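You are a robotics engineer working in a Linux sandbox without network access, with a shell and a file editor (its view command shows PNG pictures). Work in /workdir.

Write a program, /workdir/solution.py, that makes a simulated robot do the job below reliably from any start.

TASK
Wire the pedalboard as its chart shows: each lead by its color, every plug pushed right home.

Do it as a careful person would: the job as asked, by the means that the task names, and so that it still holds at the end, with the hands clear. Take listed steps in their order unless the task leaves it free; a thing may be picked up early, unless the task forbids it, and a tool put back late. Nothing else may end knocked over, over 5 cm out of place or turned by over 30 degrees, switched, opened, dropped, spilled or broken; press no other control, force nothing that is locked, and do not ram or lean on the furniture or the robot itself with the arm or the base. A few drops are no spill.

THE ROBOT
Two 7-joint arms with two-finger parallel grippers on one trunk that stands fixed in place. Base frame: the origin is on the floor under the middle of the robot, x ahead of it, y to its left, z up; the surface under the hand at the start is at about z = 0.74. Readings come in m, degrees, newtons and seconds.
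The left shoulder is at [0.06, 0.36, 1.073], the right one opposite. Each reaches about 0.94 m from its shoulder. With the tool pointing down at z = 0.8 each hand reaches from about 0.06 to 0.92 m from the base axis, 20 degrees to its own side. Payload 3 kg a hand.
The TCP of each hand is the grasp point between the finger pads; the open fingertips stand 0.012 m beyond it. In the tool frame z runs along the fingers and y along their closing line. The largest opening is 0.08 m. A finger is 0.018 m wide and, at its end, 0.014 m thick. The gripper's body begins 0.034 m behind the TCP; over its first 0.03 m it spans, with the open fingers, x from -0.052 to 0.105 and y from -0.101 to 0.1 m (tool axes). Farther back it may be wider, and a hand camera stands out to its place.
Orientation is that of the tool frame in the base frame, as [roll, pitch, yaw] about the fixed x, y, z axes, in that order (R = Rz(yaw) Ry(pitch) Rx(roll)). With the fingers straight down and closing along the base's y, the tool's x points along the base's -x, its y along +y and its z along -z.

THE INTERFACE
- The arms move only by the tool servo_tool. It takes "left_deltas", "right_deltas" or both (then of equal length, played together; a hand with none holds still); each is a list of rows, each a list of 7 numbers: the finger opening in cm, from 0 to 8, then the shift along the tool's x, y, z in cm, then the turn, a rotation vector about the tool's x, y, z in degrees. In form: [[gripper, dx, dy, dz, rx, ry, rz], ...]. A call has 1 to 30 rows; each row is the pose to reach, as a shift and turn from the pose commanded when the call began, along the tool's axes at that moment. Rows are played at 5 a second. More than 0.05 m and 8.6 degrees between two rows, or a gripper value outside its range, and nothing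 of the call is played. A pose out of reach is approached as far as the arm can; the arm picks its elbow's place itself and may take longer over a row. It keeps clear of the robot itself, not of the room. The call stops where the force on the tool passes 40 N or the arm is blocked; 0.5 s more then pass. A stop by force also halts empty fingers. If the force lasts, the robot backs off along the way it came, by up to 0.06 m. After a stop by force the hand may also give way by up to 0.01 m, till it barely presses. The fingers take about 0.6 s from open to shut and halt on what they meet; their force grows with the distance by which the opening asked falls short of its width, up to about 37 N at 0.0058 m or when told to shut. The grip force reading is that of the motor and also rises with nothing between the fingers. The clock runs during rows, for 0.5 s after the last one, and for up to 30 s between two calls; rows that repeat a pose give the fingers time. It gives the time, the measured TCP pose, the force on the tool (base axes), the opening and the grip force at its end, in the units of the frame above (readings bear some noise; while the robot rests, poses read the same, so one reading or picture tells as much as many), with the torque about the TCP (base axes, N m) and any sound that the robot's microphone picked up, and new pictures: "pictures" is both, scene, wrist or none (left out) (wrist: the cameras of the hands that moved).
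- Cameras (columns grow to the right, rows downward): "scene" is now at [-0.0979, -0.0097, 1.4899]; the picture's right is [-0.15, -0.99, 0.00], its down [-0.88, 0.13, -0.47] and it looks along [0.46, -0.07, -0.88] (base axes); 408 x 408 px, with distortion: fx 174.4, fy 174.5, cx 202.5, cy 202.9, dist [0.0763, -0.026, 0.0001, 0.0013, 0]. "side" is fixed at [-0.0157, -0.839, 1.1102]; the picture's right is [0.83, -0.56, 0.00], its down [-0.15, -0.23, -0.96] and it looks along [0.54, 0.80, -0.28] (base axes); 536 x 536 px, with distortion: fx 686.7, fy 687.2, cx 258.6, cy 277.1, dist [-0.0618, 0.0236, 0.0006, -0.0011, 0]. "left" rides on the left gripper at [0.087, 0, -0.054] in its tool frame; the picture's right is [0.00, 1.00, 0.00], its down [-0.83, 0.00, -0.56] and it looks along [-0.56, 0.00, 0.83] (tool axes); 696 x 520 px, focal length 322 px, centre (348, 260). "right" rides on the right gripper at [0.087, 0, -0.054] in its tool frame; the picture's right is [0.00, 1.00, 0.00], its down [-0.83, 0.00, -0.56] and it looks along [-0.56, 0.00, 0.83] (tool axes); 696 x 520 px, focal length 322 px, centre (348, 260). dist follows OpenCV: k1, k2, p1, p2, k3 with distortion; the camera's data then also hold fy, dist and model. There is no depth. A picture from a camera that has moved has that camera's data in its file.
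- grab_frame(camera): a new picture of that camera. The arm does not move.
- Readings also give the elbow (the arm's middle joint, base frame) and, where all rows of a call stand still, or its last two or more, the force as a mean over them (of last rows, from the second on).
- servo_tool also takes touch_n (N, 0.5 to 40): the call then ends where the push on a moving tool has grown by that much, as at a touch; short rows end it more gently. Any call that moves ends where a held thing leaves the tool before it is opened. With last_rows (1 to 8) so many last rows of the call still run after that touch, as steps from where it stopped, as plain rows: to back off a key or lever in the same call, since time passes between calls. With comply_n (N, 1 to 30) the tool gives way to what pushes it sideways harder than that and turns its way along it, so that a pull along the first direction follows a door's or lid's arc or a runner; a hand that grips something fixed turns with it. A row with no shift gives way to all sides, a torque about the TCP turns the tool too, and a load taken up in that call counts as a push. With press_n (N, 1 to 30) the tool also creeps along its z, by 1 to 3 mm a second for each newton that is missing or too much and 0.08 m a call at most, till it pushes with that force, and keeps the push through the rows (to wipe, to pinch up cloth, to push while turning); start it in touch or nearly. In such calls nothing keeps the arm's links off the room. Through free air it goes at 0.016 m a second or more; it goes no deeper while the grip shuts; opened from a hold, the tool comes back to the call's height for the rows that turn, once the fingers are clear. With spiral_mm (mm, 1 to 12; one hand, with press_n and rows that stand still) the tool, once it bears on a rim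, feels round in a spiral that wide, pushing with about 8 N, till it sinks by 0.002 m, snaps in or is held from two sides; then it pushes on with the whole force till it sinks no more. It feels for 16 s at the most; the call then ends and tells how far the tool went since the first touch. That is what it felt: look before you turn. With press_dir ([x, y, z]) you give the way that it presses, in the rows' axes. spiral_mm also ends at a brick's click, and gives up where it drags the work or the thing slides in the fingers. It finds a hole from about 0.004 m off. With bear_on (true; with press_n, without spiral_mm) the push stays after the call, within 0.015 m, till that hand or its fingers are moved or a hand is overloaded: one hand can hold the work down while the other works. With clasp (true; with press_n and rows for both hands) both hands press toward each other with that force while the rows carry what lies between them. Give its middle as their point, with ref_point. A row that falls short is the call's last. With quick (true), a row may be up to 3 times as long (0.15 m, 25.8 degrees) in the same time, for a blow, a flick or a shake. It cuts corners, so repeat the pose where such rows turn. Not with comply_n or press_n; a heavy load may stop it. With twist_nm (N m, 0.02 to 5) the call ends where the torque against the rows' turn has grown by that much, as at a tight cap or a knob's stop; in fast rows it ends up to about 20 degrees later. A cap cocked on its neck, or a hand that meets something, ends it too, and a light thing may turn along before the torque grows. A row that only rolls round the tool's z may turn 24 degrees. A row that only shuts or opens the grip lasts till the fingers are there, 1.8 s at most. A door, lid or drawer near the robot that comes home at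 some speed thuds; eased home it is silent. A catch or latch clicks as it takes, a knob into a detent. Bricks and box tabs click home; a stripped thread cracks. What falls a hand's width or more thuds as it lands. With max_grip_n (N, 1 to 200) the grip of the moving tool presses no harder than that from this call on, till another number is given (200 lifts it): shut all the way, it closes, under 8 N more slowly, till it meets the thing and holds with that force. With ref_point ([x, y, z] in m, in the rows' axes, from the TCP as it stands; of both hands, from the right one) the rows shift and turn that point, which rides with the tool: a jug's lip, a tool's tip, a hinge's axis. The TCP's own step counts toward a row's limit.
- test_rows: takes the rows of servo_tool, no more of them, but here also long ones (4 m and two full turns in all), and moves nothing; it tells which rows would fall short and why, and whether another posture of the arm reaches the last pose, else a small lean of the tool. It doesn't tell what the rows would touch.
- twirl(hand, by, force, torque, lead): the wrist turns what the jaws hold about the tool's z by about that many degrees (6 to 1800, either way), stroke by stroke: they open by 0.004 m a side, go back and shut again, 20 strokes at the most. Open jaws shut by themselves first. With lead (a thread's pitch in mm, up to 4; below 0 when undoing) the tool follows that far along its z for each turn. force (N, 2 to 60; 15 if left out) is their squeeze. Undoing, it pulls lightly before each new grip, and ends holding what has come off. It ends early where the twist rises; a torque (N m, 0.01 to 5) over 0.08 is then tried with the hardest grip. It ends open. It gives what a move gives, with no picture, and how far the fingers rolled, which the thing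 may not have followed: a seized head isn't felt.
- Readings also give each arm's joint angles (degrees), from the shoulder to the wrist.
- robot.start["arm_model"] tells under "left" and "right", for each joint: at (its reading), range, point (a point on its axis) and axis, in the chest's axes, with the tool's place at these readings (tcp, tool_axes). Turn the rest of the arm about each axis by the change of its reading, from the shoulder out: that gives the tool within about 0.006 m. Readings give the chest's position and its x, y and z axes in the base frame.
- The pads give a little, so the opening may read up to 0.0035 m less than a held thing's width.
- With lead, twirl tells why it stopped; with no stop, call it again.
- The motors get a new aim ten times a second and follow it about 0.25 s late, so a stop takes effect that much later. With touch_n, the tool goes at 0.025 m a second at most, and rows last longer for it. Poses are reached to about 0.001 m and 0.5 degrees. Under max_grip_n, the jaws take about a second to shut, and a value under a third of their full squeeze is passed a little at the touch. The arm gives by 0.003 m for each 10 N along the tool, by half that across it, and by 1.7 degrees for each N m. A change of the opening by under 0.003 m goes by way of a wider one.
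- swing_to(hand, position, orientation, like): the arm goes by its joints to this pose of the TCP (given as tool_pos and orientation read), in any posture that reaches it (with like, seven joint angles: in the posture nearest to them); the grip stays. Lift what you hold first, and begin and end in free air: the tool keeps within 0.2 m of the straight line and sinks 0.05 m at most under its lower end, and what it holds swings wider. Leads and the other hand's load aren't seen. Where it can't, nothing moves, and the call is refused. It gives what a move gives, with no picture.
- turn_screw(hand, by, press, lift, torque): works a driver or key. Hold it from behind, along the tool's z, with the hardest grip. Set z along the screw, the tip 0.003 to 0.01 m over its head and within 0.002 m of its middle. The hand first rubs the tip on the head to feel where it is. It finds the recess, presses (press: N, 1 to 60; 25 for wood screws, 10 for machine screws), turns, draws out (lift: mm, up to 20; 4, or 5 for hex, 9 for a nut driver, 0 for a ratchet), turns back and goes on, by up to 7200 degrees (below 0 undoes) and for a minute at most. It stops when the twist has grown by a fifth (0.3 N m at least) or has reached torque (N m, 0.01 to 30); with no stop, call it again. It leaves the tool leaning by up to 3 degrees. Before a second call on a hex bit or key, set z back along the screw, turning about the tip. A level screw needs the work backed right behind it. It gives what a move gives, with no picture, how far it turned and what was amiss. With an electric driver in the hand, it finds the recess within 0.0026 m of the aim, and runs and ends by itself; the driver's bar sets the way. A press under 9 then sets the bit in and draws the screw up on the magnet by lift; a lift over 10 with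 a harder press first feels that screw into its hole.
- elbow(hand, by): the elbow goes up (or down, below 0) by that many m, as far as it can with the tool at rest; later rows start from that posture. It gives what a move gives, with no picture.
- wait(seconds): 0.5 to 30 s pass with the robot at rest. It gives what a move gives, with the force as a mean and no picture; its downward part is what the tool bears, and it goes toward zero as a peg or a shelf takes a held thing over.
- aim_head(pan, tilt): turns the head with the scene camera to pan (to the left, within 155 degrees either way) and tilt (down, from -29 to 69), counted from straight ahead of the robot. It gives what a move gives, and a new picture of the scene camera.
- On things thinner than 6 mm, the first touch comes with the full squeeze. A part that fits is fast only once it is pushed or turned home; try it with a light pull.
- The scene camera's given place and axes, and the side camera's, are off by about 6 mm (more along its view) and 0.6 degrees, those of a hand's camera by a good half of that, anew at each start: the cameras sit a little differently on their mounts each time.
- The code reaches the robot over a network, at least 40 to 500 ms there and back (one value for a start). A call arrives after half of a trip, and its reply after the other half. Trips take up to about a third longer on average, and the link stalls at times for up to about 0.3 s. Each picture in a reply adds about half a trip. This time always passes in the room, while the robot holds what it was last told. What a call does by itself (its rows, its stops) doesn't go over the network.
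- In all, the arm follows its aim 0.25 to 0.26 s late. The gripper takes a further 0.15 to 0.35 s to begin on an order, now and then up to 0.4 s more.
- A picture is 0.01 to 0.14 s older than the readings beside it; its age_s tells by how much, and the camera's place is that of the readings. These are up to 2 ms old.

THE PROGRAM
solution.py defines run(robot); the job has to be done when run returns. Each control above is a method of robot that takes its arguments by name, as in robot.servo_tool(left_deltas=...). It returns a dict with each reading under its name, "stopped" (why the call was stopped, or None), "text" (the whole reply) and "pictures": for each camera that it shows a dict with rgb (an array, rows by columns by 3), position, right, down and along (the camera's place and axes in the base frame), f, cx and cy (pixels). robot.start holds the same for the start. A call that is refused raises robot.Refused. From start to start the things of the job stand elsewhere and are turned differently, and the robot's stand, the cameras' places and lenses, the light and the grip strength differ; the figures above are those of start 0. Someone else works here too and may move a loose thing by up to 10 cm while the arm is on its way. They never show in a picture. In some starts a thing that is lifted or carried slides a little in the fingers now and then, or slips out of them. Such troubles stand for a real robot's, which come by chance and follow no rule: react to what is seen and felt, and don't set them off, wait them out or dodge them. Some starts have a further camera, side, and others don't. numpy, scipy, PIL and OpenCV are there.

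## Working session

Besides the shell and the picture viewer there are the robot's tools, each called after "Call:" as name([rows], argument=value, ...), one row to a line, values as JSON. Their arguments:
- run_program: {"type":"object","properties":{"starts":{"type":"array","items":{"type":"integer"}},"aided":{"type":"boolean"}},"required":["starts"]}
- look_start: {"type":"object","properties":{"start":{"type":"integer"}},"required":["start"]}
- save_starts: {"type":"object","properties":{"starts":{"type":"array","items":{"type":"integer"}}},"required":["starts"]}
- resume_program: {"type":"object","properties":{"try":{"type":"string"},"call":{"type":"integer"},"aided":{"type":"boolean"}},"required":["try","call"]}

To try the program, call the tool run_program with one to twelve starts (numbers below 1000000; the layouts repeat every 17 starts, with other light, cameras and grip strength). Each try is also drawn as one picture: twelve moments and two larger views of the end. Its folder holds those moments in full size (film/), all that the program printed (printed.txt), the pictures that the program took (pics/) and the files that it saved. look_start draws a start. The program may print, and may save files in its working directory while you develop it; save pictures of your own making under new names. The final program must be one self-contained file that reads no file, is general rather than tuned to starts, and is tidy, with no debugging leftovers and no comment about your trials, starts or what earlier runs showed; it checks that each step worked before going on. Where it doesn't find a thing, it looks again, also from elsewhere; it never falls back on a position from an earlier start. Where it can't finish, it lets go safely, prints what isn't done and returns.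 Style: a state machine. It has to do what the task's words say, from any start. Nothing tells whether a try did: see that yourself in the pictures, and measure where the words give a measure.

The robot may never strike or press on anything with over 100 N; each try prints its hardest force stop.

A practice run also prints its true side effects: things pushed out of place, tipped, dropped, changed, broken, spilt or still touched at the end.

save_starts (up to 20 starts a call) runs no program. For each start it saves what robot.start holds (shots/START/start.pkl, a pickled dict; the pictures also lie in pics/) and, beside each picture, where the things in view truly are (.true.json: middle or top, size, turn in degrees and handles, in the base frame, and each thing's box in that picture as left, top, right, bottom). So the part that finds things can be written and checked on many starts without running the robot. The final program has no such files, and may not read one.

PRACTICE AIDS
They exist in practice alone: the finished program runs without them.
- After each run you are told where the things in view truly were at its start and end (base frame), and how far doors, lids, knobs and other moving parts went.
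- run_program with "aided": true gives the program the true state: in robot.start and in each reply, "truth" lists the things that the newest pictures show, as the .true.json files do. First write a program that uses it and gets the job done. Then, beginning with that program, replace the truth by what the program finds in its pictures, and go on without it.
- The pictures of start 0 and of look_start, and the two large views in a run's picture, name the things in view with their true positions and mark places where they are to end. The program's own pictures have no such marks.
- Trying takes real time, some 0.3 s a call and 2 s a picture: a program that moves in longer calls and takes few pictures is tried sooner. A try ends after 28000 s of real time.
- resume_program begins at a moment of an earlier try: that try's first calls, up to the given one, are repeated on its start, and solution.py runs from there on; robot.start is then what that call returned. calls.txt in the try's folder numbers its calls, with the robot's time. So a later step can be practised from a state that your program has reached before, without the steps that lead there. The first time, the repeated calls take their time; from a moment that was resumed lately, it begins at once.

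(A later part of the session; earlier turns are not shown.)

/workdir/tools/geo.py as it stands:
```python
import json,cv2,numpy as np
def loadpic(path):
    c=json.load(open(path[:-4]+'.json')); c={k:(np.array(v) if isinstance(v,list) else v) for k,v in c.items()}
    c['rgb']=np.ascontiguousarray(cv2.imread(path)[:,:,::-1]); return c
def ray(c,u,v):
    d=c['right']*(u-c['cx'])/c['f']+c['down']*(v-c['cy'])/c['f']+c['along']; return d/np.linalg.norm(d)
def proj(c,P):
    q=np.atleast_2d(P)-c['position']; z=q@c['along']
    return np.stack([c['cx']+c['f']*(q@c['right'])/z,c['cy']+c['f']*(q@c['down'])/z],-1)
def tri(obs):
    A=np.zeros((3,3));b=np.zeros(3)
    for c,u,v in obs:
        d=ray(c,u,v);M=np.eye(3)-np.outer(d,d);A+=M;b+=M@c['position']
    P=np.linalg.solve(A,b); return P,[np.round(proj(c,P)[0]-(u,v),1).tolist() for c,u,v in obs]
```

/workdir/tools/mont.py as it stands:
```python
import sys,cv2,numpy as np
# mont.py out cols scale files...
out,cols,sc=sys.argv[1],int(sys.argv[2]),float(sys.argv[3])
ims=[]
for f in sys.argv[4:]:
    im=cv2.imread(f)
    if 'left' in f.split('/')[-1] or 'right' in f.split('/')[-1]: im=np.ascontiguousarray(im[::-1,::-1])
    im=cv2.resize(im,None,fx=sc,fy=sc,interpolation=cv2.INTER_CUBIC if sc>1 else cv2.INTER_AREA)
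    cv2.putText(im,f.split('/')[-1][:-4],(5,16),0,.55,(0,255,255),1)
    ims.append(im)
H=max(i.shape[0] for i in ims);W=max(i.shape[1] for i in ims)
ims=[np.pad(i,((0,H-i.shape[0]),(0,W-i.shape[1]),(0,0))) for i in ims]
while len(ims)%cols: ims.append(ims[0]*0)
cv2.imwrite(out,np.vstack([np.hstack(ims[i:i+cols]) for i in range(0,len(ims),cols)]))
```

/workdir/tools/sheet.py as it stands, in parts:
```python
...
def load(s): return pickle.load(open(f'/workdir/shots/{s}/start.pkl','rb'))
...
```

Call:
resume_program(try="003_start0", call=12)

```text
start 0: the program ran to its end; ended at 79 s after 30 calls; force stops 0; side effects: orange lead a is still touched; picture: runs/005_start0/film.png
truly, at the start (base frame, m): orange lead middle [0.287, 0.031, 0.744]; orange plug middle [0.281, 0.155, 0.747], turned 3.0 degrees; orange plug middle [0.292, -0.093, 0.747], turned -178.0 degrees; white lead middle [0.316, -0.12, 0.743]; white plug middle [0.32, 0.051, 0.745], turned 178.0 degrees; white plug middle [0.314, -0.291, 0.745], turned 0.0 degrees; blue lead middle [0.352, -0.054, 0.743]; blue plug middle [0.347, 0.136, 0.747], turned 140.0 degrees; blue plug middle [0.357, -0.243, 0.747], turned 135.0 degrees; red lead middle [0.39, -0.17, 0.743]; red plug middle [0.373, 0.035, 0.745], turned -176.0 degrees; red plug middle [0.408, -0.376, 0.745], turned 6.0 degrees; green lead middle [0.482, -0.056, 0.746]; green plug middle [0.477, 0.069, 0.747], turned 1.0 degrees; green plug middle [0.494, -0.18, 0.747], turned -170.0 degrees; purple lead middle [0.468, -0.186, 0.743]
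truly, at the end (base frame, m): orange lead middle [0.413, 0.079, 0.77]; orange plug middle [0.531, 0.099, 0.787], turned -117.0 degrees; orange plug middle [0.307, 0.02, 0.748], turned 165.0 degrees; white lead middle [0.328, -0.118, 0.744]; white plug middle [0.335, 0.053, 0.745], turned -177.0 degrees; white plug middle [0.322, -0.289, 0.746], turned -2.0 degrees; blue lead middle [0.352, -0.054, 0.743]; blue plug middle [0.347, 0.136, 0.747], turned 103.0 degrees; blue plug middle [0.357, -0.243, 0.747], turned 148.0 degrees; red lead middle [0.39, -0.17, 0.743]; red plug middle [0.373, 0.035, 0.745], turned -176.0 degrees; red plug middle [0.408, -0.376, 0.745], turned 6.0 degrees; green lead middle [0.482, -0.056, 0.746]; green plug middle [0.477, 0.069, 0.747], turned 1.0 degrees; green plug middle [0.494, -0.18, 0.747], turned -170.0 degrees; purple lead middle [0.468, -0.186, 0.743]
.7931] [179.8, -0.4, 176.6] F [-11.86, -1.42, 5.55] T [-0.03, -0.08, -0.08] w 0.0122 37.1 [] ['stopped', 'text', 'time', 'pictures']
in13 45.5 [0.5247, 0.1011, 0.793] [179.9, -0.4, 176.5] F [-12.87, -3.86, 6.39] T [0.0, -0.06, -0.15] w 0.0122 36.6 [] ['stopped', 'text', 'time', 'pictures']
in14 46.8 [0.5272, 0.1009, 0.7932] [179.8, -0.5, 176.6] F [-12.47, -1.59, 5.52] T [-0.01, -0.06, -0.03] w 0.0122 37.1 [] ['stopped', 'text', 'time', 'pictures']
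in15 48.1 [0.5288, 0.1009, 0.7933] [179.9, -0.5, 176.5] F [-15.57, -4.31, 8.76] T [-0.06, -0.05, -0.19] w 0.0122 36.7 ['heard: snap'] ['stopped', 'text', 'time', 'heard', 'pictures']
spiral 65.2 [0.5293, 0.1002, 0.7943] [175.7, -1.9, 176.8] F [-8.63, 0.86, -0.22] T [-0.01, 0.23, -0.07] w 0.0122 37.3 ['the right tool went since the first touch: [0.0005, -0.0008, 0.0011]'] ['stopped', 'text', 'time', 'the right tool went since the first touch', 'pictures']
out0 66.6 [0.5293, 0.1002, 0.7943] [175.7, -1.9, 176.8] F [-2.43, 0.73, -8.37] T [-0.01, 0.23, -0.01] w 0.0122 36.9 [] ['stopped', 'text', 'time', 'pictures']
out1 68.0 [0.5292, 0.1002, 0.7946] [175.6, -1.7, 176.7] F [-2.14, -0.88, -10.73] T [0.04, 0.3, -0.02] w 0.0122 37.0 [] ['stopped', 'text', 'time', 'pictures']
out2 69.2 [0.5294, 0.1001, 0.7948] [175.5, -1.5, 176.6] F [2.19, -1.13, -12.97] T [0.02, 0.22, -0.09] w 0.0122 36.8 [] ['stopped', 'text', 'time', 'pictures']
out3 70.5 [0.5293, 0.1001, 0.795] [175.5, -1.4, 176.6] F [4.57, -0.63, -13.92] T [0.02, 0.19, -0.03] w 0.0122 37.1 [] ['stopped', 'text', 'time', 'pictures']
out4 71.8 [0.5293, 0.1001, 0.7951] [175.5, -1.4, 176.6] F [7.02, -0.05, -14.82] T [0.01, 0.17, -0.03] w 0.0122 36.9 [] ['stopped', 'text', 'time', 'pictures']
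out5 73.1 [0.5292, 0.1, 0.7952] [175.4, -1.2, 176.5] F [10.88, 0.15, -14.12] T [0.02, 0.09, -0.03] w 0.0122 36.8 [] ['stopped', 'text', 'time', 'pictures']
out6 74.3 [0.5266, 0.0997, 0.7957] [175.4, -1.0, 176.6] F [9.62, -1.0, -13.59] T [-0.04, -0.05, 0.02] w 0.0122 37.0 [] ['stopped', 'text', 'time', 'pictures']
out7 75.6 [0.5259, 0.0996, 0.7955] [175.4, -0.9, 176.6] F [10.62, -1.26, -14.13] T [-0.01, -0.05, -0.01] w 0.0122 37.2 [] ['stopped', 'text', 'time', 'pictures']
out8 76.9 [0.5249, 0.0994, 0.7957] [175.5, -0.9, 176.5] F [11.66, -2.19, -13.74] T [-0.02, -0.1, 0.02] w 0.0122 37.0 [] ['stopped', 'text', 'time', 'pictures']
out9 78.2 [0.522, 0.0991, 0.7959] [175.5, -1.0, 176.7] F [8.36, -2.54, -14.55] T [-0.04, -0.07, 0.0] w 0.0122 36.7 [] ['stopped', 'text', 'time', 'pictures']
```

```bash
cd /workdir; cut -c1-150 runs/005*/printed.txt | head -18; P=runs/005_start0/pics; ls $P/*.png | tr '\n' ' '; python3 tools/mont.py view/a.png 3 0.9 $(ls $P/*right.png | tail -6)
```

```text
start 25.8 [0.494, 0.1057, 0.7902] [179.7, -0.3, 176.6] F [0.22, -0.04, -0.12] T [0.01, 0.04, 0.04] w 0.0122 36.5 [] ['stopped', 'text', 'time', 'pict
adj 27.2 [0.4949, 0.1027, 0.7924] [179.7, -0.3, 176.6] F [0.05, -0.16, 0.03] T [0.0, 0.01, 0.03] w 0.0122 36.9 [] ['stopped', 'text', 'time', 'picture
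in0 28.6 [0.4977, 0.1024, 0.7922] [179.7, -0.3, 176.6] F [0.39, 0.02, -0.12] T [0.01, 0.02, 0.01] w 0.0122 36.9 [] ['stopped', 'text', 'time', 'pictur
in1 29.9 [0.4999, 0.1022, 0.792] [179.7, -0.3, 176.6] F [-0.05, -0.2, -0.34] T [0.01, -0.05, -0.04] w 0.0122 37.1 [] ['stopped', 'text', 'time', 'pict
in2 31.3 [0.5005, 0.1026, 0.7924] [179.8, -0.3, 176.6] F [-4.13, -0.6, 1.36] T [0.0, -0.02, -0.02] w 0.0122 37.2 [] ['stopped', 'text', 'time', 'pictu
in3 32.6 [0.5008, 0.1028, 0.7923] [179.8, -0.3, 176.6] F [-11.3, -2.31, 4.67] T [-0.04, -0.11, -0.1] w 0.0122 37.1 [] ['stopped', 'text', 'time', 'pic
in4 33.9 [0.5009, 0.1029, 0.7922] [179.9, -0.3, 176.6] F [-14.75, -2.66, 5.4] T [-0.08, -0.18, -0.12] w 0.0122 36.8 [] ['stopped', 'text', 'time', 'pi
in5 35.2 [0.5098, 0.1019, 0.7927] [179.7, -0.1, 176.6] F [-1.73, -0.37, 1.82] T [0.0, -0.09, -0.01] w 0.0122 37.6 [] ['stopped', 'text', 'time', 'pict
in6 36.5 [0.5103, 0.1019, 0.7927] [179.7, -0.2, 176.6] F [-5.23, -0.89, 3.31] T [0.0, -0.13, -0.02] w 0.0122 37.2 [] ['stopped', 'text', 'time', 'pict
in7 37.7 [0.5134, 0.1018, 0.7928] [179.7, -0.2, 176.6] F [-4.5, -0.02, 3.44] T [0.0, -0.12, 0.02] w 0.0122 36.8 [] ['stopped', 'text', 'time', 'pictur
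in8 39.0 [0.5157, 0.1016, 0.7928] [179.7, -0.2, 176.7] F [-4.39, 0.36, 3.1] T [-0.02, -0.05, 0.0] w 0.0122 37.4 [] ['stopped', 'text', 'time', 'pictur
in9 40.4 [0.5172, 0.1018, 0.7929] [179.9, -0.3, 176.5] F [-8.89, -2.38, 4.61] T [-0.03, -0.11, -0.12] w 0.0122 37.0 [] ['stopped', 'text', 'time', 'pi
in10 41.6 [0.5179, 0.1013, 0.7931] [179.8, -0.4, 176.6] F [-11.27, -1.21, 5.02] T [-0.01, -0.06, -0.1] w 0.0122 36.9 [] ['stopped', 'text', 'time', 'p
in11 42.9 [0.5207, 0.1015, 0.7933] [179.9, -0.4, 176.5] F [-14.92, -3.61, 6.76] T [-0.03, -0.1, -0.16] w 0.0122 37.2 [] ['stopped', 'text', 'time', 'p
in12 44.2 [0.5218, 0.1014, 0.7931] [179.8, -0.4, 176.6] F [-11.86, -1.42, 5.55] T [-0.03, -0.08, -0.08] w 0.0122 37.1 [] ['stopped', 'text', 'time', '
in13 45.5 [0.5247, 0.1011, 0.793] [179.9, -0.4, 176.5] F [-12.87, -3.86, 6.39] T [0.0, -0.06, -0.15] w 0.0122 36.6 [] ['stopped', 'text', 'time', 'pic
in14 46.8 [0.5272, 0.1009, 0.7932] [179.8, -0.5, 176.6] F [-12.47, -1.59, 5.52] T [-0.01, -0.06, -0.03] w 0.0122 37.1 [] ['stopped', 'text', 'time', '
in15 48.1 [0.5288, 0.1009, 0.7933] [179.9, -0.5, 176.5] F [-15.57, -4.31, 8.76] T [-0.06, -0.05, -0.19] w 0.0122 36.7 ['heard: snap'] ['stopped', 'tex
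runs/005_start0/pics/016_right.png runs/005_start0/pics/017_right.png runs/005_start0/pics/020_right.png runs/005_start0/pics/028_right.png runs/005_start0/pics/038_right.png runs/005_start0/pics/039_right.png runs/005_start0/pics/053_right.png 
```

View /workdir/view/a.png

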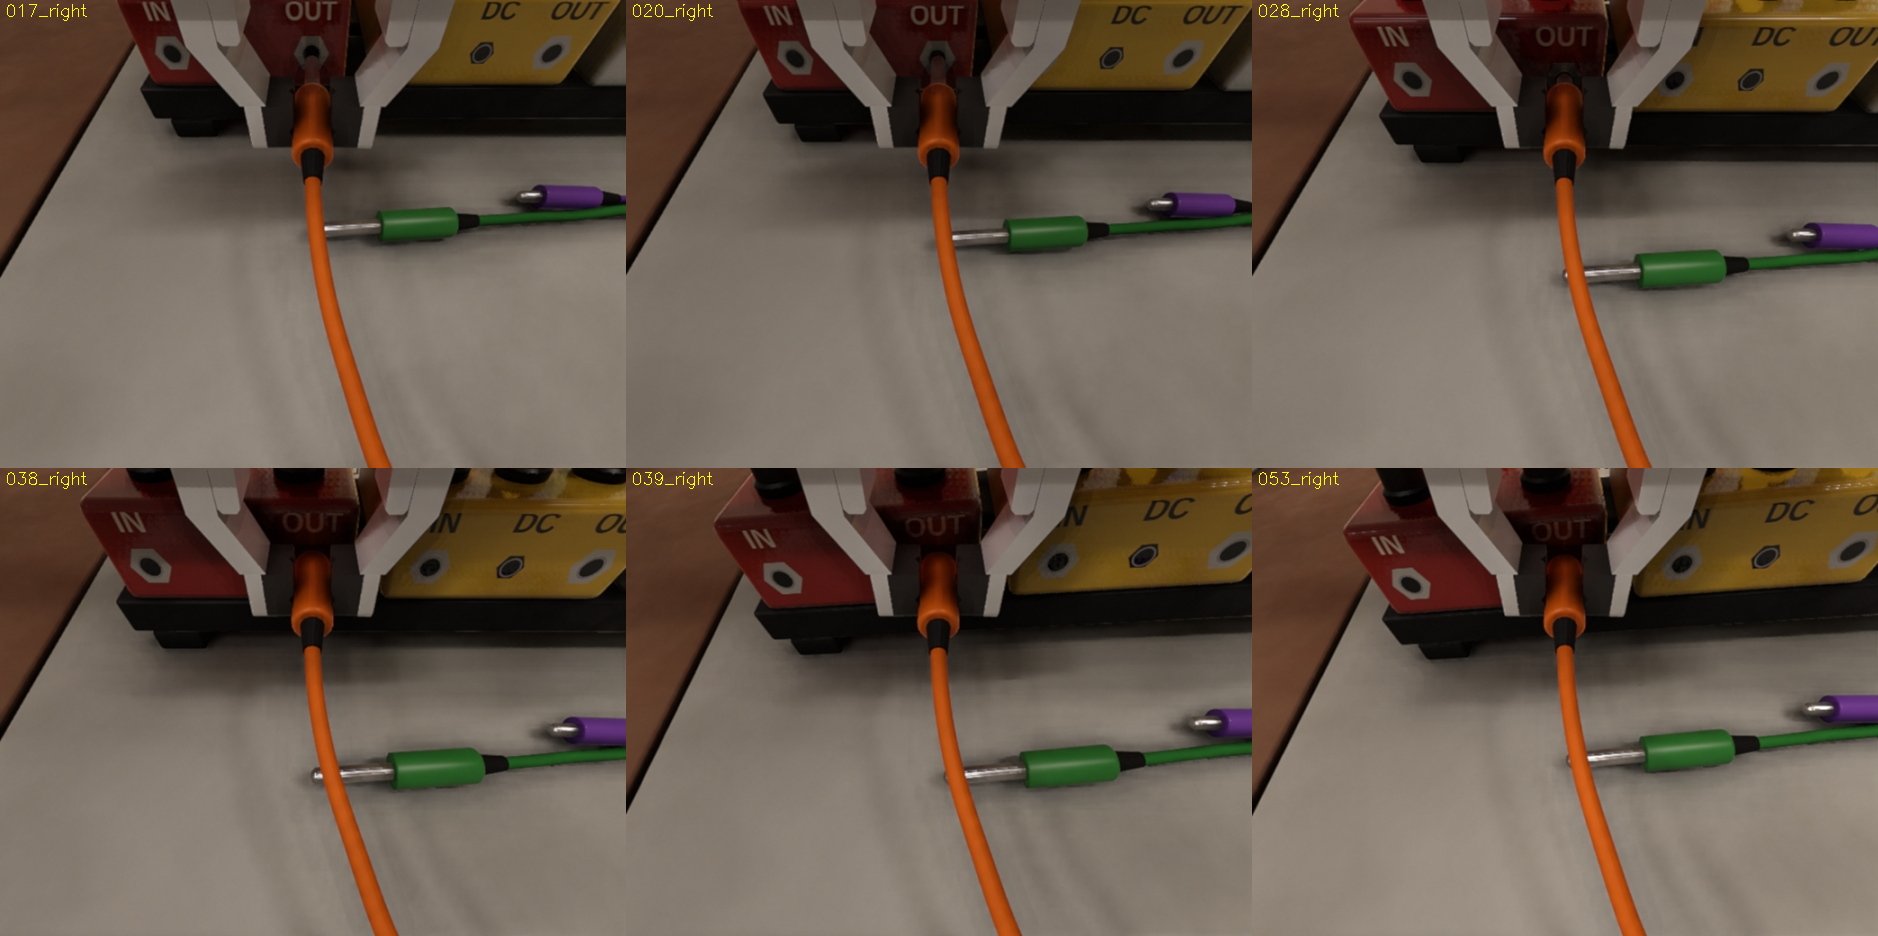

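```bash
cd /workdir; cat > tools/base.py <<'E'
import numpy as np, cv2, pickle, json, time
from scipy.spatial.transform import Rotation as Rot
DOWN=np.array([[-1.,0,0],[0,1,0],[0,0,-1]])
def rz(a): return Rot.from_euler('z',a,degrees=True).as_matrix()
def ry(a): return Rot.from_euler('y',a,degrees=True).as_matrix()
def rx(a): return Rot.from_euler('x',a,degrees=True).as_matrix()
def ori(yaw=0,tilt=0,roll=0): return rz(yaw)@rx(roll)@ry(-tilt)@DOWN
HANDS=('left','right')
class Rig:
    def __init__(s,robot):
        s.r=robot; s.last=robot.start; s.grip={h:min(8,robot.start[h+'_grip_width']*100) for h in HANDS}
        s.cmd={h:s.pose(h) for h in HANDS}; s.log=[]
    def pose(s,h):
        return np.array(s.last[h+'_tool_pos']),Rot.from_euler('xyz',s.last[h+'_orientation'],degrees=True).as_matrix()
    def multi(s,tg,step=0.04,astep=8,hold=1,pictures='none',**kw):
        D={};n=1
        for h,(p,R) in tg.items():
            p0,R0=s.cmd[h]; p=p0 if p is None else np.array(p,float); R=R0 if R is None else R
            d=R0.T@(p-p0); rv=Rot.from_matrix(R0.T@R).as_rotvec(degrees=True); D[h]=(d,rv,p,R)
            n=int(max(n,np.ceil(np.linalg.norm(d)/step),np.ceil(np.linalg.norm(rv)/astep)))
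        n=min(n,30-hold); a={}
        for h,(d,rv,p,R) in D.items():
            rows=[[s.grip[h],*(d*100*k/n),*(rv*k/n)] for k in range(1,n+1)]; rows+=[rows[-1]]*hold
            a[h+'_deltas']=[[float(x) for x in r] for r in rows]
        s.last=s.r.servo_tool(**a,pictures=pictures,**kw)
        for h in D: s.cmd[h]=D[h][2:] if not s.last['stopped'] else s.pose(h)
        if s.last['stopped']: print('STOPPED',s.last['stopped'][:90])
        for h,c in s.last['pictures'].items():
            if h in HANDS: s.log.append(dict(c,hand=h,tcp=s.pose(h),width=s.last[h+'_grip_width']))
        return s.last
    def go(s,h,p=None,R=None,grip=None,**kw):
        if grip is not None: s.grip[h]=grip
        return s.multi({h:(p,R)},**kw)
    def save(s): pickle.dump(s.log,open('shots.pkl','wb'))
    def show(s,tag,h):
        r=s.last
        extra=[l[:70] for l in r['text'].split('\n') if not l.startswith(('left','right','chest','head','time','stopped'))]
        print(tag,r['time'],r[h+'_tool_pos'],r[h+'_orientation'],'F',r.get(h+'_mean force',r[h+'_wrist_force']),'w',r[h+'_grip_width'],extra)
E
cat tools/base.py > solution.py; cat >> solution.py <<'E'
def run(robot):
    g=Rig(robot); g.grip={h:8 for h in HANDS}
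    g.multi({'left':([0.42,0.20,1.05],ori(0,-5)),'right':([0.42,-0.16,1.05],ori(0,-5))},pictures='wrist')
    g.multi({'left':([0.50,0.20,1.0],ori(0,-20)),'right':([0.50,-0.16,1.0],ori(0,-20))},pictures='wrist')
    g.save()
E
```

```text
(no output)
```

Call:
run_program(starts=[0,1,2,3,4,5,6,7,8,9,10,11])

```text
start 0: the program ran to its end; ended at 4 s after 2 calls; force stops 0; side effects: none; picture: runs/006_start0/film.png
truly, at the start (base frame, m): orange lead middle [0.287, 0.031, 0.744]; orange plug middle [0.281, 0.155, 0.747], turned 3.0 degrees; orange plug middle [0.292, -0.093, 0.747], turned -178.0 degrees; white lead middle [0.316, -0.12, 0.743]; white plug middle [0.32, 0.051, 0.745], turned 178.0 degrees; white plug middle [0.314, -0.291, 0.745], turned 0.0 degrees; blue lead middle [0.352, -0.054, 0.743]; blue plug middle [0.347, 0.136, 0.747], turned 140.0 degrees; blue plug middle [0.357, -0.243, 0.747], turned 135.0 degrees; red lead middle [0.39, -0.17, 0.743]; red plug middle [0.373, 0.035, 0.745], turned -176.0 degrees; red plug middle [0.408, -0.376, 0.745], turned 6.0 degrees; green lead middle [0.482, -0.056, 0.746]; green plug middle [0.477, 0.069, 0.747], turned 1.0 degrees; green plug middle [0.494, -0.18, 0.747], turned -170.0 degrees; purple lead middle [0.468, -0.186, 0.743]
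truly, at the end (base frame, m): orange lead middle [0.287, 0.031, 0.744]; orange plug middle [0.281, 0.155, 0.747], turned 3.0 degrees; orange plug middle [0.292, -0.093, 0.747], turned -178.0 degrees; white lead middle [0.316, -0.12, 0.743]; white plug middle [0.32, 0.051, 0.745], turned 178.0 degrees; white plug middle [0.314, -0.291, 0.745], turned 0.0 degrees; blue lead middle [0.352, -0.054, 0.743]; blue plug middle [0.347, 0.136, 0.747], turned 140.0 degrees; blue plug middle [0.357, -0.243, 0.747], turned 135.0 degrees; red lead middle [0.39, -0.17, 0.743]; red plug middle [0.373, 0.035, 0.745], turned -176.0 degrees; red plug middle [0.408, -0.376, 0.745], turned 6.0 degrees; green lead middle [0.482, -0.056, 0.746]; green plug middle [0.477, 0.069, 0.747], turned 1.0 degrees; green plug middle [0.494, -0.18, 0.747], turned -170.0 degrees; purple lead middle [0.468, -0.186, 0.743]

start 1: the program ran to its end; ended at 4 s after 2 calls; force stops 0; side effects: none; picture: runs/006_start1/film.png
truly, at the start (base frame, m): orange lead middle [0.334, 0.064, 0.744]; orange plug middle [0.341, 0.188, 0.747], turned -3.0 degrees; orange plug middle [0.325, -0.06, 0.747], turned 175.0 degrees; white lead middle [0.37, -0.044, 0.743]; white plug middle [0.376, 0.127, 0.745], turned 177.0 degrees; white plug middle [0.365, -0.215, 0.745], turned -1.0 degrees; blue lead middle [0.396, 0.053, 0.743]; blue plug middle [0.391, 0.242, 0.747], turned 135.0 degrees; blue plug middle [0.402, -0.136, 0.747], turned 146.0 degrees; red lead middle [0.426, -0.039, 0.743]; red plug middle [0.434, 0.167, 0.745], turned 177.0 degrees; red plug middle [0.419, -0.245, 0.745], turned -1.0 degrees; green lead middle [0.465, 0.127, 0.744]; green plug middle [0.472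, 0.252, 0.747], turned 177.0 degrees; green plug middle [0.461, 0.003, 0.747], turned -2.0 degrees; purple lead middle [0.468, -0.072, 0.743]
truly, at the end (base frame, m): orange lead middle [0.334, 0.064, 0.744]; orange plug middle [0.341, 0.188, 0.747], turned -3.0 degrees; orange plug middle [0.325, -0.06, 0.747], turned 175.0 degrees; white lead middle [0.37, -0.044, 0.743]; white plug middle [0.376, 0.127, 0.745], turned 177.0 degrees; white plug middle [0.365, -0.215, 0.745], turned -1.0 degrees; blue lead middle [0.396, 0.053, 0.743]; blue plug middle [0.391, 0.242, 0.747], turned 135.0 degrees; blue plug middle [0.402, -0.136, 0.747], turned 146.0 degrees; red lead middle [0.426, -0.039, 0.743]; red plug middle [0.434, 0.167, 0.745], turned 177.0 degrees; red plug middle [0.419, -0.245, 0.745], turned -1.0 degrees; green lead middle [0.465, 0.127, 0.744]; green plug middle [0.472, 0.252, 0.747], turned 177.0 degrees; green plug middle [0.461, 0.003, 0.747], turned -2.0 degrees; purple lead middle [0.468, -0.072, 0.743]

start 2: the program ran to its end; ended at 4 s after 2 calls; force stops 0; side effects: none; picture: runs/006_start2/film.png
truly, at the start (base frame, m): orange lead middle [0.421, 0.204, 0.744]; orange plug middle [0.42, 0.328, 0.747], turned 1.0 degrees; orange plug middle [0.421, 0.079, 0.747], turned 179.0 degrees; white lead middle [0.488, -0.001, 0.743]; white plug middle [0.477, 0.17, 0.745], turned -177.0 degrees; white plug middle [0.5, -0.172, 0.745], turned 5.0 degrees; blue lead middle [0.53, 0.124, 0.744]; blue plug middle [0.499, 0.311, 0.747], turned 10.0 degrees; blue plug middle [0.56, -0.063, 0.747], turned -172.0 degrees; red lead middle [0.57, -0.034, 0.743]; red plug middle [0.539, 0.17, 0.745], turned -172.0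 degrees; red plug middle [0.604, -0.237, 0.745], turned 4.0 degrees; green lead middle [0.567, 0.156, 0.744]; green plug middle [0.568, 0.28, 0.747], turned 179.0 degrees; green plug middle [0.567, 0.031, 0.747], turned 0.0 degrees; purple lead middle [0.55, 0.022, 0.747]
truly, at the end (base frame, m): orange lead middle [0.421, 0.204, 0.744]; orange plug middle [0.42, 0.328, 0.747], turned 1.0 degrees; orange plug middle [0.421, 0.079, 0.747], turned 179.0 degrees; white lead middle [0.488, -0.001, 0.743]; white plug middle [0.477, 0.17, 0.745], turned -177.0 degrees; white plug middle [0.5, -0.172, 0.745], turned 5.0 degrees; blue lead middle [0.53, 0.124, 0.744]; blue plug middle [0.499, 0.311, 0.747], turned 10.0 degrees; blue plug middle [0.56, -0.063, 0.747], turned -172.0 degrees; red lead middle [0.57, -0.034, 0.743]; red plug middle [0.539, 0.17, 0.745], turned -172.0 degrees; red plug middle [0.604, -0.237, 0.745], turned 4.0 degrees; green lead middle [0.567, 0.156, 0.744]; green plug middle [0.568, 0.28, 0.747], turned 179.0 degrees; green plug middle [0.567, 0.031, 0.747], turned 0.0 degrees; purple lead middle [0.55, 0.022, 0.747]

start 3: the program ran to its end; ended at 5 s after 2 calls; force stops 0; side effects: none; picture: runs/006_start3/film.png
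truly, at the start (base frame, m): orange lead middle [0.359, 0.192, 0.744]; orange plug middle [0.372, 0.316, 0.747], turned -5.0 degrees; orange plug middle [0.347, 0.068, 0.747], turned 176.0 degrees; white lead middle [0.358, -0.016, 0.743]; white plug middle [0.4, 0.149, 0.746], turned 161.0 degrees; white plug middle [0.34, -0.186, 0.745], turned -7.0 degrees; blue lead middle [0.42, 0.191, 0.743]; blue plug middle [0.42, 0.381, 0.747], turned 120.0 degrees; blue plug middle [0.421, 0.002, 0.747], turned 80.0 degrees; red lead middle [0.391, 0.096, 0.744]; red plug middle [0.455, 0.292, 0.746], turned 162.0 degrees; red plug middle [0.329, -0.101, 0.746], turned -21.0 degrees; green lead middle [0.467, 0.257, 0.744]; green plug middle [0.473, 0.381, 0.747], turned 177.0 degrees; green plug middle [0.463, 0.132, 0.747], turned -1.0 degrees; purple lead middle [0.487, 0.051, 0.743]
truly, at the end (base frame, m): orange lead middle [0.359, 0.192, 0.744]; orange plug middle [0.372, 0.316, 0.747], turned -5.0 degrees; orange plug middle [0.347, 0.068, 0.747], turned 176.0 degrees; white lead middle [0.358, -0.016, 0.743]; white plug middle [0.4, 0.149, 0.746], turned 161.0 degrees; white plug middle [0.34, -0.186, 0.745], turned -7.0 degrees; blue lead middle [0.42, 0.191, 0.743]; blue plug middle [0.42, 0.381, 0.747], turned 120.0 degrees; blue plug middle [0.421, 0.002, 0.747], turned 80.0 degrees; red lead middle [0.391, 0.096, 0.744]; red plug middle [0.455, 0.292, 0.746], turned 162.0 degrees; red plug middle [0.329, -0.101, 0.746], turned -21.0 degrees; green lead middle [0.467, 0.257, 0.744]; green plug middle [0.473, 0.381, 0.747], turned 177.0 degrees; green plug middle [0.463, 0.132, 0.747], turned -1.0 degrees; purple lead middle [0.487, 0.051, 0.743]

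start 4: the program ran to its end; ended at 4 s after 2 calls; force stops 0; side effects: none; picture: runs/006_start4/film.png
truly, at the start (base frame, m): orange lead middle [0.379, -0.006, 0.744]; orange plug middle [0.382, 0.119, 0.747], turned -1.0 degrees; orange plug middle [0.375, -0.13, 0.747], turned 177.0 degrees; white lead middle [0.419, -0.117, 0.743]; white plug middle [0.431, 0.054, 0.745], turned 175.0 degrees; white plug middle [0.408, -0.287, 0.745], turned -3.0 degrees; blue lead middle [0.453, 0.011, 0.743]; blue plug middle [0.443, 0.2, 0.747], turned 131.0 degrees; blue plug middle [0.462, -0.178, 0.747], turned 151.0 degrees; red lead middle [0.541, -0.006, 0.743]; red plug middle [0.569, 0.198, 0.745], turned 171.0 degrees; red plug middle [0.515, -0.211, 0.745], turned -6.0 degrees; green lead middle [0.506, 0.101, 0.744]; green plug middle [0.51, 0.225, 0.747], turned 178.0 degrees; green plug middle [0.504, -0.024, 0.747], turned -1.0 degrees; purple lead middle [0.578, -0.161, 0.743]
truly, at the end (base frame, m): orange lead middle [0.379, -0.006, 0.744]; orange plug middle [0.382, 0.119, 0.747], turned -1.0 degrees; orange plug middle [0.375, -0.13, 0.747], turned 177.0 degrees; white lead middle [0.419, -0.117, 0.743]; white plug middle [0.431, 0.054, 0.745], turned 175.0 degrees; white plug middle [0.408, -0.287, 0.745], turned -3.0 degrees; blue lead middle [0.453, 0.011, 0.743]; blue plug middle [0.443, 0.2, 0.747], turned 131.0 degrees; blue plug middle [0.462, -0.178, 0.747], turned 151.0 degrees; red lead middle [0.541, -0.006, 0.743]; red plug middle [0.569, 0.198, 0.745], turned 171.0 degrees; red plug middle [0.515, -0.211, 0.745], turned -6.0 degrees; green lead middle [0.506, 0.101, 0.744]; green plug middle [0.51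, 0.225, 0.747], turned 178.0 degrees; green plug middle [0.504, -0.024, 0.747], turned -1.0 degrees; purple lead middle [0.578, -0.161, 0.743]

start 5: the program ran to its end; ended at 5 s after 2 calls; force stops 0; side effects: none; picture: runs/006_start5/film.png
truly, at the start (base frame, m): orange lead middle [0.45, 0.158, 0.744]; orange plug middle [0.467, 0.281, 0.747], turned -7.0 degrees; orange plug middle [0.431, 0.035, 0.747], turned 171.0 degrees; white lead middle [0.495, -0.111, 0.743]; white plug middle [0.482, 0.06, 0.745], turned -177.0 degrees; white plug middle [0.509, -0.282, 0.745], turned 6.0 degrees; blue lead middle [0.507, 0.105, 0.743]; blue plug middle [0.507, 0.295, 0.747], turned 148.0 degrees; blue plug middle [0.507, -0.084, 0.747], turned 129.0 degrees; red lead middle [0.538, 0.113, 0.743]; red plug middle [0.539, 0.319, 0.745], turned 179.0 degrees; red plug middle [0.539, -0.093, 0.745], turned 1.0 degrees; green lead middle [0.62, 0.133, 0.744]; green plug middle [0.615, 0.257, 0.747], turned -178.0 degrees; green plug middle [0.626, 0.009, 0.747], turned 3.0 degrees; purple lead middle [0.586, -0.045, 0.743]
truly, at the end (base frame, m): orange lead middle [0.45, 0.158, 0.744]; orange plug middle [0.467, 0.281, 0.747], turned -7.0 degrees; orange plug middle [0.431, 0.035, 0.747], turned 171.0 degrees; white lead middle [0.495, -0.111, 0.743]; white plug middle [0.482, 0.06, 0.745], turned -177.0 degrees; white plug middle [0.509, -0.282, 0.745], turned 6.0 degrees; blue lead middle [0.507, 0.105, 0.743]; blue plug middle [0.507, 0.295, 0.747], turned 148.0 degrees; blue plug middle [0.507, -0.084, 0.747], turned 129.0 degrees; red lead middle [0.538, 0.113, 0.743]; red plug middle [0.539, 0.319, 0.745], turned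 179.0 degrees; red plug middle [0.539, -0.093, 0.745], turned 1.0 degrees; green lead middle [0.62, 0.133, 0.744]; green plug middle [0.615, 0.257, 0.747], turned -178.0 degrees; green plug middle [0.626, 0.009, 0.747], turned 3.0 degrees; purple lead middle [0.586, -0.045, 0.743]

start 6: the program ran to its end; ended at 3 s after 2 calls; force stops 0; side effects: none; picture: runs/006_start6/film.png
truly, at the start (base frame, m): orange lead middle [0.352, 0.072, 0.745]; orange plug middle [0.353, 0.197, 0.747], turned 179.0 degrees; orange plug middle [0.367, -0.051, 0.747], turned 7.0 degrees; white lead middle [0.337, -0.089, 0.743]; white plug middle [0.322, 0.081, 0.745], turned -176.0 degrees; white plug middle [0.355, -0.26, 0.745], turned 6.0 degrees; blue lead middle [0.4, 0.066, 0.743]; blue plug middle [0.392, 0.255, 0.747], turned 141.0 degrees; blue plug middle [0.409, -0.123, 0.747], turned 137.0 degrees; red lead middle [0.464, 0.063, 0.743]; red plug middle [0.456, 0.269, 0.745], turned -179.0 degrees; red plug middle [0.474, -0.143, 0.745], turned 4.0 degrees; green lead middle [0.506, 0.127, 0.744]; green plug middle [0.502, 0.251, 0.747], turned -178.0 degrees; green plug middle [0.513, 0.003, 0.747], turned 3.0 degrees; purple lead middle [0.489, -0.086, 0.743]
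truly, at the end (base frame, m): orange lead middle [0.352, 0.072, 0.745]; orange plug middle [0.353, 0.197, 0.747], turned 179.0 degrees; orange plug middle [0.367, -0.051, 0.747], turned 7.0 degrees; white lead middle [0.337, -0.089, 0.743]; white plug middle [0.322, 0.081, 0.745], turned -176.0 degrees; white plug middle [0.355, -0.26, 0.745], turned 6.0 degrees; blue lead middle [0.4, 0.066, 0.743]; blue plug middle [0.392, 0.255, 0.747], turned 141.0 degrees; blue plug middle [0.409, -0.123, 0.747], turned 137.0 degrees; red lead middle [0.464, 0.063, 0.743]; red plug middle [0.456, 0.269, 0.745], turned -179.0 degrees; red plug middle [0.474, -0.143, 0.745], turned 4.0 degrees; green lead middle [0.506, 0.127, 0.744]; green plug middle [0.502, 0.251, 0.747], turned -178.0 degrees; green plug middle [0.513, 0.003, 0.747], turned 3.0 degrees; purple lead middle [0.489, -0.086, 0.743]

start 7: the program ran to its end; ended at 4 s after 2 calls; force stops 0; side effects: none; picture: runs/006_start7/film.png
truly, at the start (base frame, m): orange lead middle [0.386, 0.138, 0.744]; orange plug middle [0.393, 0.262, 0.747], turned -3.0 degrees; orange plug middle [0.376, 0.013, 0.747], turned 175.0 degrees; white lead middle [0.407, -0.029, 0.743]; white plug middle [0.428, 0.141, 0.745], turned 172.0 degrees; white plug middle [0.388, -0.199, 0.745], turned -6.0 degrees; blue lead middle [0.457, 0.055, 0.743]; blue plug middle [0.457, 0.245, 0.747], turned 148.0 degrees; blue plug middle [0.457, -0.134, 0.747], turned 129.0 degrees; red lead middle [0.528, 0.086, 0.743]; red plug middle [0.557, 0.29, 0.745], turned 171.0 degrees; red plug middle [0.499, -0.118, 0.745], turned -7.0 degrees; green lead middle [0.514, 0.136, 0.744]; green plug middle [0.52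, 0.261, 0.747], turned 177.0 degrees; green plug middle [0.511, 0.012, 0.747], turned -1.0 degrees; purple lead middle [0.538, -0.065, 0.743]
truly, at the end (base frame, m): orange lead middle [0.386, 0.138, 0.744]; orange plug middle [0.393, 0.262, 0.747], turned -3.0 degrees; orange plug middle [0.376, 0.013, 0.747], turned 175.0 degrees; white lead middle [0.407, -0.029, 0.743]; white plug middle [0.428, 0.141, 0.745], turned 172.0 degrees; white plug middle [0.388, -0.199, 0.745], turned -6.0 degrees; blue lead middle [0.457, 0.055, 0.743]; blue plug middle [0.457, 0.245, 0.747], turned 148.0 degrees; blue plug middle [0.457, -0.134, 0.747], turned 129.0 degrees; red lead middle [0.528, 0.086, 0.743]; red plug middle [0.557, 0.29, 0.745], turned 171.0 degrees; red plug middle [0.499, -0.118, 0.745], turned -7.0 degrees; green lead middle [0.514, 0.136, 0.744]; green plug middle [0.52, 0.261, 0.747], turned 177.0 degrees; green plug middle [0.511, 0.012, 0.747], turned -1.0 degrees; purple lead middle [0.538, -0.065, 0.743]

start 8: the program ran to its end; ended at 4 s after 2 calls; force stops 0; side effects: none; picture: runs/006_start8/film.png
truly, at the start (base frame, m): orange lead middle [0.302, 0.113, 0.744]; orange plug middle [0.308, 0.238, 0.747], turned -2.0 degrees; orange plug middle [0.294, -0.011, 0.747], turned 176.0 degrees; white lead middle [0.319, -0.071, 0.743]; white plug middle [0.325, 0.1, 0.745], turned 177.0 degrees; white plug middle [0.315, -0.242, 0.745], turned -1.0 degrees; blue lead middle [0.354, 0.055, 0.743]; blue plug middle [0.351, 0.244, 0.747], turned 129.0 degrees; blue plug middle [0.357, -0.134, 0.747], turned 149.0 degrees; red lead middle [0.387, -0.01, 0.743]; red plug middle [0.388, 0.196, 0.745], turned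 179.0 degrees; red plug middle [0.388, -0.216, 0.745], turned 1.0 degrees; green lead middle [0.417, 0.105, 0.744]; green plug middle [0.418, 0.23, 0.747], turned 179.0 degrees; green plug middle [0.418, -0.019, 0.747], turned 1.0 degrees; purple lead middle [0.443, -0.075, 0.743]
truly, at the end (base frame, m): orange lead middle [0.302, 0.113, 0.744]; orange plug middle [0.308, 0.238, 0.747], turned -2.0 degrees; orange plug middle [0.294, -0.011, 0.747], turned 176.0 degrees; white lead middle [0.319, -0.071, 0.743]; white plug middle [0.325, 0.1, 0.745], turned 177.0 degrees; white plug middle [0.315, -0.242, 0.745], turned -1.0 degrees; blue lead middle [0.354, 0.055, 0.743]; blue plug middle [0.351, 0.244, 0.747], turned 129.0 degrees; blue plug middle [0.357, -0.134, 0.747], turned 149.0 degrees; red lead middle [0.387, -0.01, 0.743]; red plug middle [0.388, 0.196, 0.745], turned 179.0 degrees; red plug middle [0.388, -0.216, 0.745], turned 1.0 degrees; green lead middle [0.417, 0.105, 0.744]; green plug middle [0.418, 0.23, 0.747], turned 179.0 degrees; green plug middle [0.418, -0.019, 0.747], turned 1.0 degrees; purple lead middle [0.443, -0.075, 0.743]

start 9: the program ran to its end; ended at 4 s after 2 calls; force stops 0; side effects: none; picture: runs/006_start9/film.png
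truly, at the start (base frame, m): orange lead middle [0.403, 0.149, 0.744]; orange plug middle [0.42, 0.273, 0.747], turned -9.0 degrees; orange plug middle [0.39, 0.025, 0.747], turned 175.0 degrees; white lead middle [0.418, -0.074, 0.743]; white plug middle [0.446, 0.094, 0.745], turned 167.0 degrees; white plug middle [0.415, -0.245, 0.745], turned 3.0 degrees; blue lead middle [0.457, 0.105, 0.743]; blue plug middle [0.457, 0.295, 0.747], turned 36.0 degrees; blue plug middle [0.457, -0.084, 0.747], turned 150.0 degrees; red lead middle [0.492, -0.076, 0.743]; red plug middle [0.49, 0.131, 0.745], turned 180.0 degrees; red plug middle [0.496, -0.282, 0.745], turned 2.0 degrees; green lead middle [0.517, 0.155, 0.744]; green plug middle [0.518, 0.28, 0.747], turned 179.0 degrees; green plug middle [0.518, 0.031, 0.747], turned 1.0 degrees; purple lead middle [0.53, -0.028, 0.743]
truly, at the end (base frame, m): orange lead middle [0.403, 0.149, 0.744]; orange plug middle [0.42, 0.273, 0.747], turned -9.0 degrees; orange plug middle [0.39, 0.025, 0.747], turned 175.0 degrees; white lead middle [0.418, -0.074, 0.743]; white plug middle [0.446, 0.094, 0.745], turned 167.0 degrees; white plug middle [0.415, -0.245, 0.745], turned 3.0 degrees; blue lead middle [0.457, 0.105, 0.743]; blue plug middle [0.457, 0.295, 0.747], turned 36.0 degrees; blue plug middle [0.457, -0.084, 0.747], turned 150.0 degrees; red lead middle [0.492, -0.076, 0.743]; red plug middle [0.49, 0.131, 0.745], turned 180.0 degrees; red plug middle [0.496, -0.282, 0.745], turned 2.0 degrees; green lead middle [0.517, 0.155, 0.744]; green plug middle [0.518, 0.28, 0.747], turned 179.0 degrees; green plug middle [0.518, 0.031, 0.747], turned 1.0 degrees; purple lead middle [0.53, -0.028, 0.743]

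start 10: the program ran to its end; ended at 4 s after 2 calls; force stops 0; side effects: none; picture: runs/006_start10/film.png
truly, at the start (base frame, m): orange lead middle [0.438, 0.213, 0.744]; orange plug middle [0.431, 0.337, 0.747], turned 4.0 degrees; orange plug middle [0.443, 0.089, 0.747], turned -178.0 degrees; white lead middle [0.452, 0.081, 0.743]; white plug middle [0.464, 0.252, 0.745], turned 177.0 degrees; white plug middle [0.441, -0.09, 0.745], turned -3.0 degrees; blue lead middle [0.482, 0.144, 0.743]; blue plug middle [0.469, 0.333, 0.747], turned 23.0 degrees; blue plug middle [0.494, -0.045, 0.747], turned 173.0 degrees; red lead middle [0.53, 0.189, 0.743]; red plug middle [0.515, 0.394, 0.745], turned -175.0 degrees; red plug middle [0.508, -0.014, 0.745], turned -12.0 degrees; green lead middle [0.572, 0.215, 0.744]; green plug middle [0.586, 0.339, 0.747], turned 173.0 degrees; green plug middle [0.561, 0.091, 0.747], turned -4.0 degrees; purple lead middle [0.572, 0.005, 0.743]
truly, at the end (base frame, m): orange lead middle [0.438, 0.213, 0.744]; orange plug middle [0.431, 0.337, 0.747], turned 4.0 degrees; orange plug middle [0.443, 0.089, 0.747], turned -178.0 degrees; white lead middle [0.452, 0.081, 0.743]; white plug middle [0.464, 0.252, 0.745], turned 177.0 degrees; white plug middle [0.441, -0.09, 0.745], turned -3.0 degrees; blue lead middle [0.482, 0.144, 0.743]; blue plug middle [0.469, 0.333, 0.747], turned 23.0 degrees; blue plug middle [0.494, -0.045, 0.747], turned 173.0 degrees; red lead middle [0.53, 0.189, 0.743]; red plug middle [0.515, 0.394, 0.745], turned -175.0 degrees; red plug middle [0.508, -0.014, 0.745], turned -12.0 degrees; green lead middle [0.572, 0.215, 0.744]; green plug middle [0.586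, 0.339, 0.747], turned 173.0 degrees; green plug middle [0.561, 0.091, 0.747], turned -4.0 degrees; purple lead middle [0.572, 0.005, 0.743]

start 11: the program ran to its end; ended at 4 s after 2 calls; force stops 0; side effects: none; picture: runs/006_start11/film.png
truly, at the start (base frame, m): orange lead middle [0.405, 0.037, 0.744]; orange plug middle [0.411, 0.162, 0.747], turned -2.0 degrees; orange plug middle [0.397, -0.087, 0.747], turned 176.0 degrees; white lead middle [0.411, -0.158, 0.743]; white plug middle [0.423, 0.013, 0.745], turned 175.0 degrees; white plug middle [0.4, -0.329, 0.745], turned -3.0 degrees; blue lead middle [0.573, -0.034, 0.743]; blue plug middle [0.56, 0.155, 0.747], turned 140.0 degrees; blue plug middle [0.587, -0.223, 0.747], turned 146.0 degrees; red lead middle [0.489, -0.026, 0.743]; red plug middle [0.483, 0.18, 0.745], turned -179.0 degrees; red plug middle [0.496, -0.232, 0.745], turned 3.0 degrees; green lead middle [0.522, 0.004, 0.744]; green plug middle [0.522, 0.129, 0.747], turned 180.0 degrees; green plug middle [0.523, -0.121, 0.747], turned 0.0 degrees; purple lead middle [0.523, -0.174, 0.743]
truly, at the end (base frame, m): orange lead middle [0.405, 0.037, 0.744]; orange plug middle [0.411, 0.162, 0.747], turned -2.0 degrees; orange plug middle [0.397, -0.087, 0.747], turned 176.0 degrees; white lead middle [0.411, -0.158, 0.743]; white plug middle [0.423, 0.013, 0.745], turned 175.0 degrees; white plug middle [0.4, -0.329, 0.745], turned -3.0 degrees; blue lead middle [0.573, -0.034, 0.743]; blue plug middle [0.56, 0.155, 0.747], turned 140.0 degrees; blue plug middle [0.587, -0.223, 0.747], turned 146.0 degrees; red lead middle [0.489, -0.026, 0.743]; red plug middle [0.483, 0.18, 0.745], turned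 -179.0 degrees; red plug middle [0.496, -0.232, 0.745], turned 3.0 degrees; green lead middle [0.522, 0.004, 0.744]; green plug middle [0.522, 0.129, 0.747], turned 180.0 degrees; green plug middle [0.523, -0.121, 0.747], turned 0.0 degrees; purple lead middle [0.523, -0.174, 0.743]
```

```bash
cd /workdir; ls runs; ls runs/006*
```

```text
002_start0
003_start0
004_start0
005_start0
006_start0
006_start1
006_start10
006_start11
006_start2
006_start3
006_start4
006_start5
006_start6
006_start7
006_start8
006_start9
runs/006_start0:
calls.txt
film
film.png
pics
printed.txt
shots.pkl
solution.py

runs/006_start1:
calls.txt
film
film.png
pics
printed.txt
shots.pkl
solution.py

runs/006_start10:
calls.txt
film
film.png
pics
printed.txt
shots.pkl
solution.py

runs/006_start11:
calls.txt
film
film.png
pics
printed.txt
shots.pkl
solution.py

runs/006_start2:
calls.txt
film
film.png
pics
printed.txt
shots.pkl
solution.py

runs/006_start3:
calls.txt
film
film.png
pics
printed.txt
shots.pkl
solution.py

runs/006_start4:
calls.txt
film
film.png
pics
printed.txt
shots.pkl
solution.py

runs/006_start5:
calls.txt
film
film.png
pics
printed.txt
shots.pkl
solution.py

runs/006_start6:
calls.txt
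film
film.png
pics
printed.txt
shots.pkl
solution.py

runs/006_start7:
calls.txt
film
film.png
pics
printed.txt
shots.pkl
solution.py

runs/006_start8:
calls.txt
film
film.png
pics
printed.txt
shots.pkl
solution.py

runs/006_start9:
calls.txt
film
film.png
pics
printed.txt
shots.pkl
solution.py
```

```bash
cd /workdir; cat > tools/ortho.py <<'E'
import sys; sys.path.insert(0,'/workdir/tools')
from geo import *
import pickle
def ortho(c,z,x0=0.2,x1=0.8,y0=-0.45,y1=0.5,res=0.001):
    xs=np.arange(x1,x0,-res); ys=np.arange(y1,y0,-res)
    X,Y=np.meshgrid(xs,ys,indexing='ij'); P=np.stack([X,Y,X*0+z],-1).reshape(-1,3)
    uv=proj(c,P).reshape(len(xs),len(ys),2).astype(np.float32)
    return cv2.remap(c['rgb'],uv[...,0]-.5,uv[...,1]-.5,cv2.INTER_LINEAR)
if __name__=='__main__':
    rows=[]
    for s in (1,4,7):
        L=pickle.load(open(f'/workdir/runs/006_start{s}/shots.pkl','rb'))
        rows.append(np.hstack([ortho(L[i],0.746,0.25,0.75) for i in (2,3)]))
    cv2.imwrite('/workdir/view/a.png',np.vstack(rows)[:,:,::-1])
E
python3 tools/ortho.py
```

```text
(no output)
```

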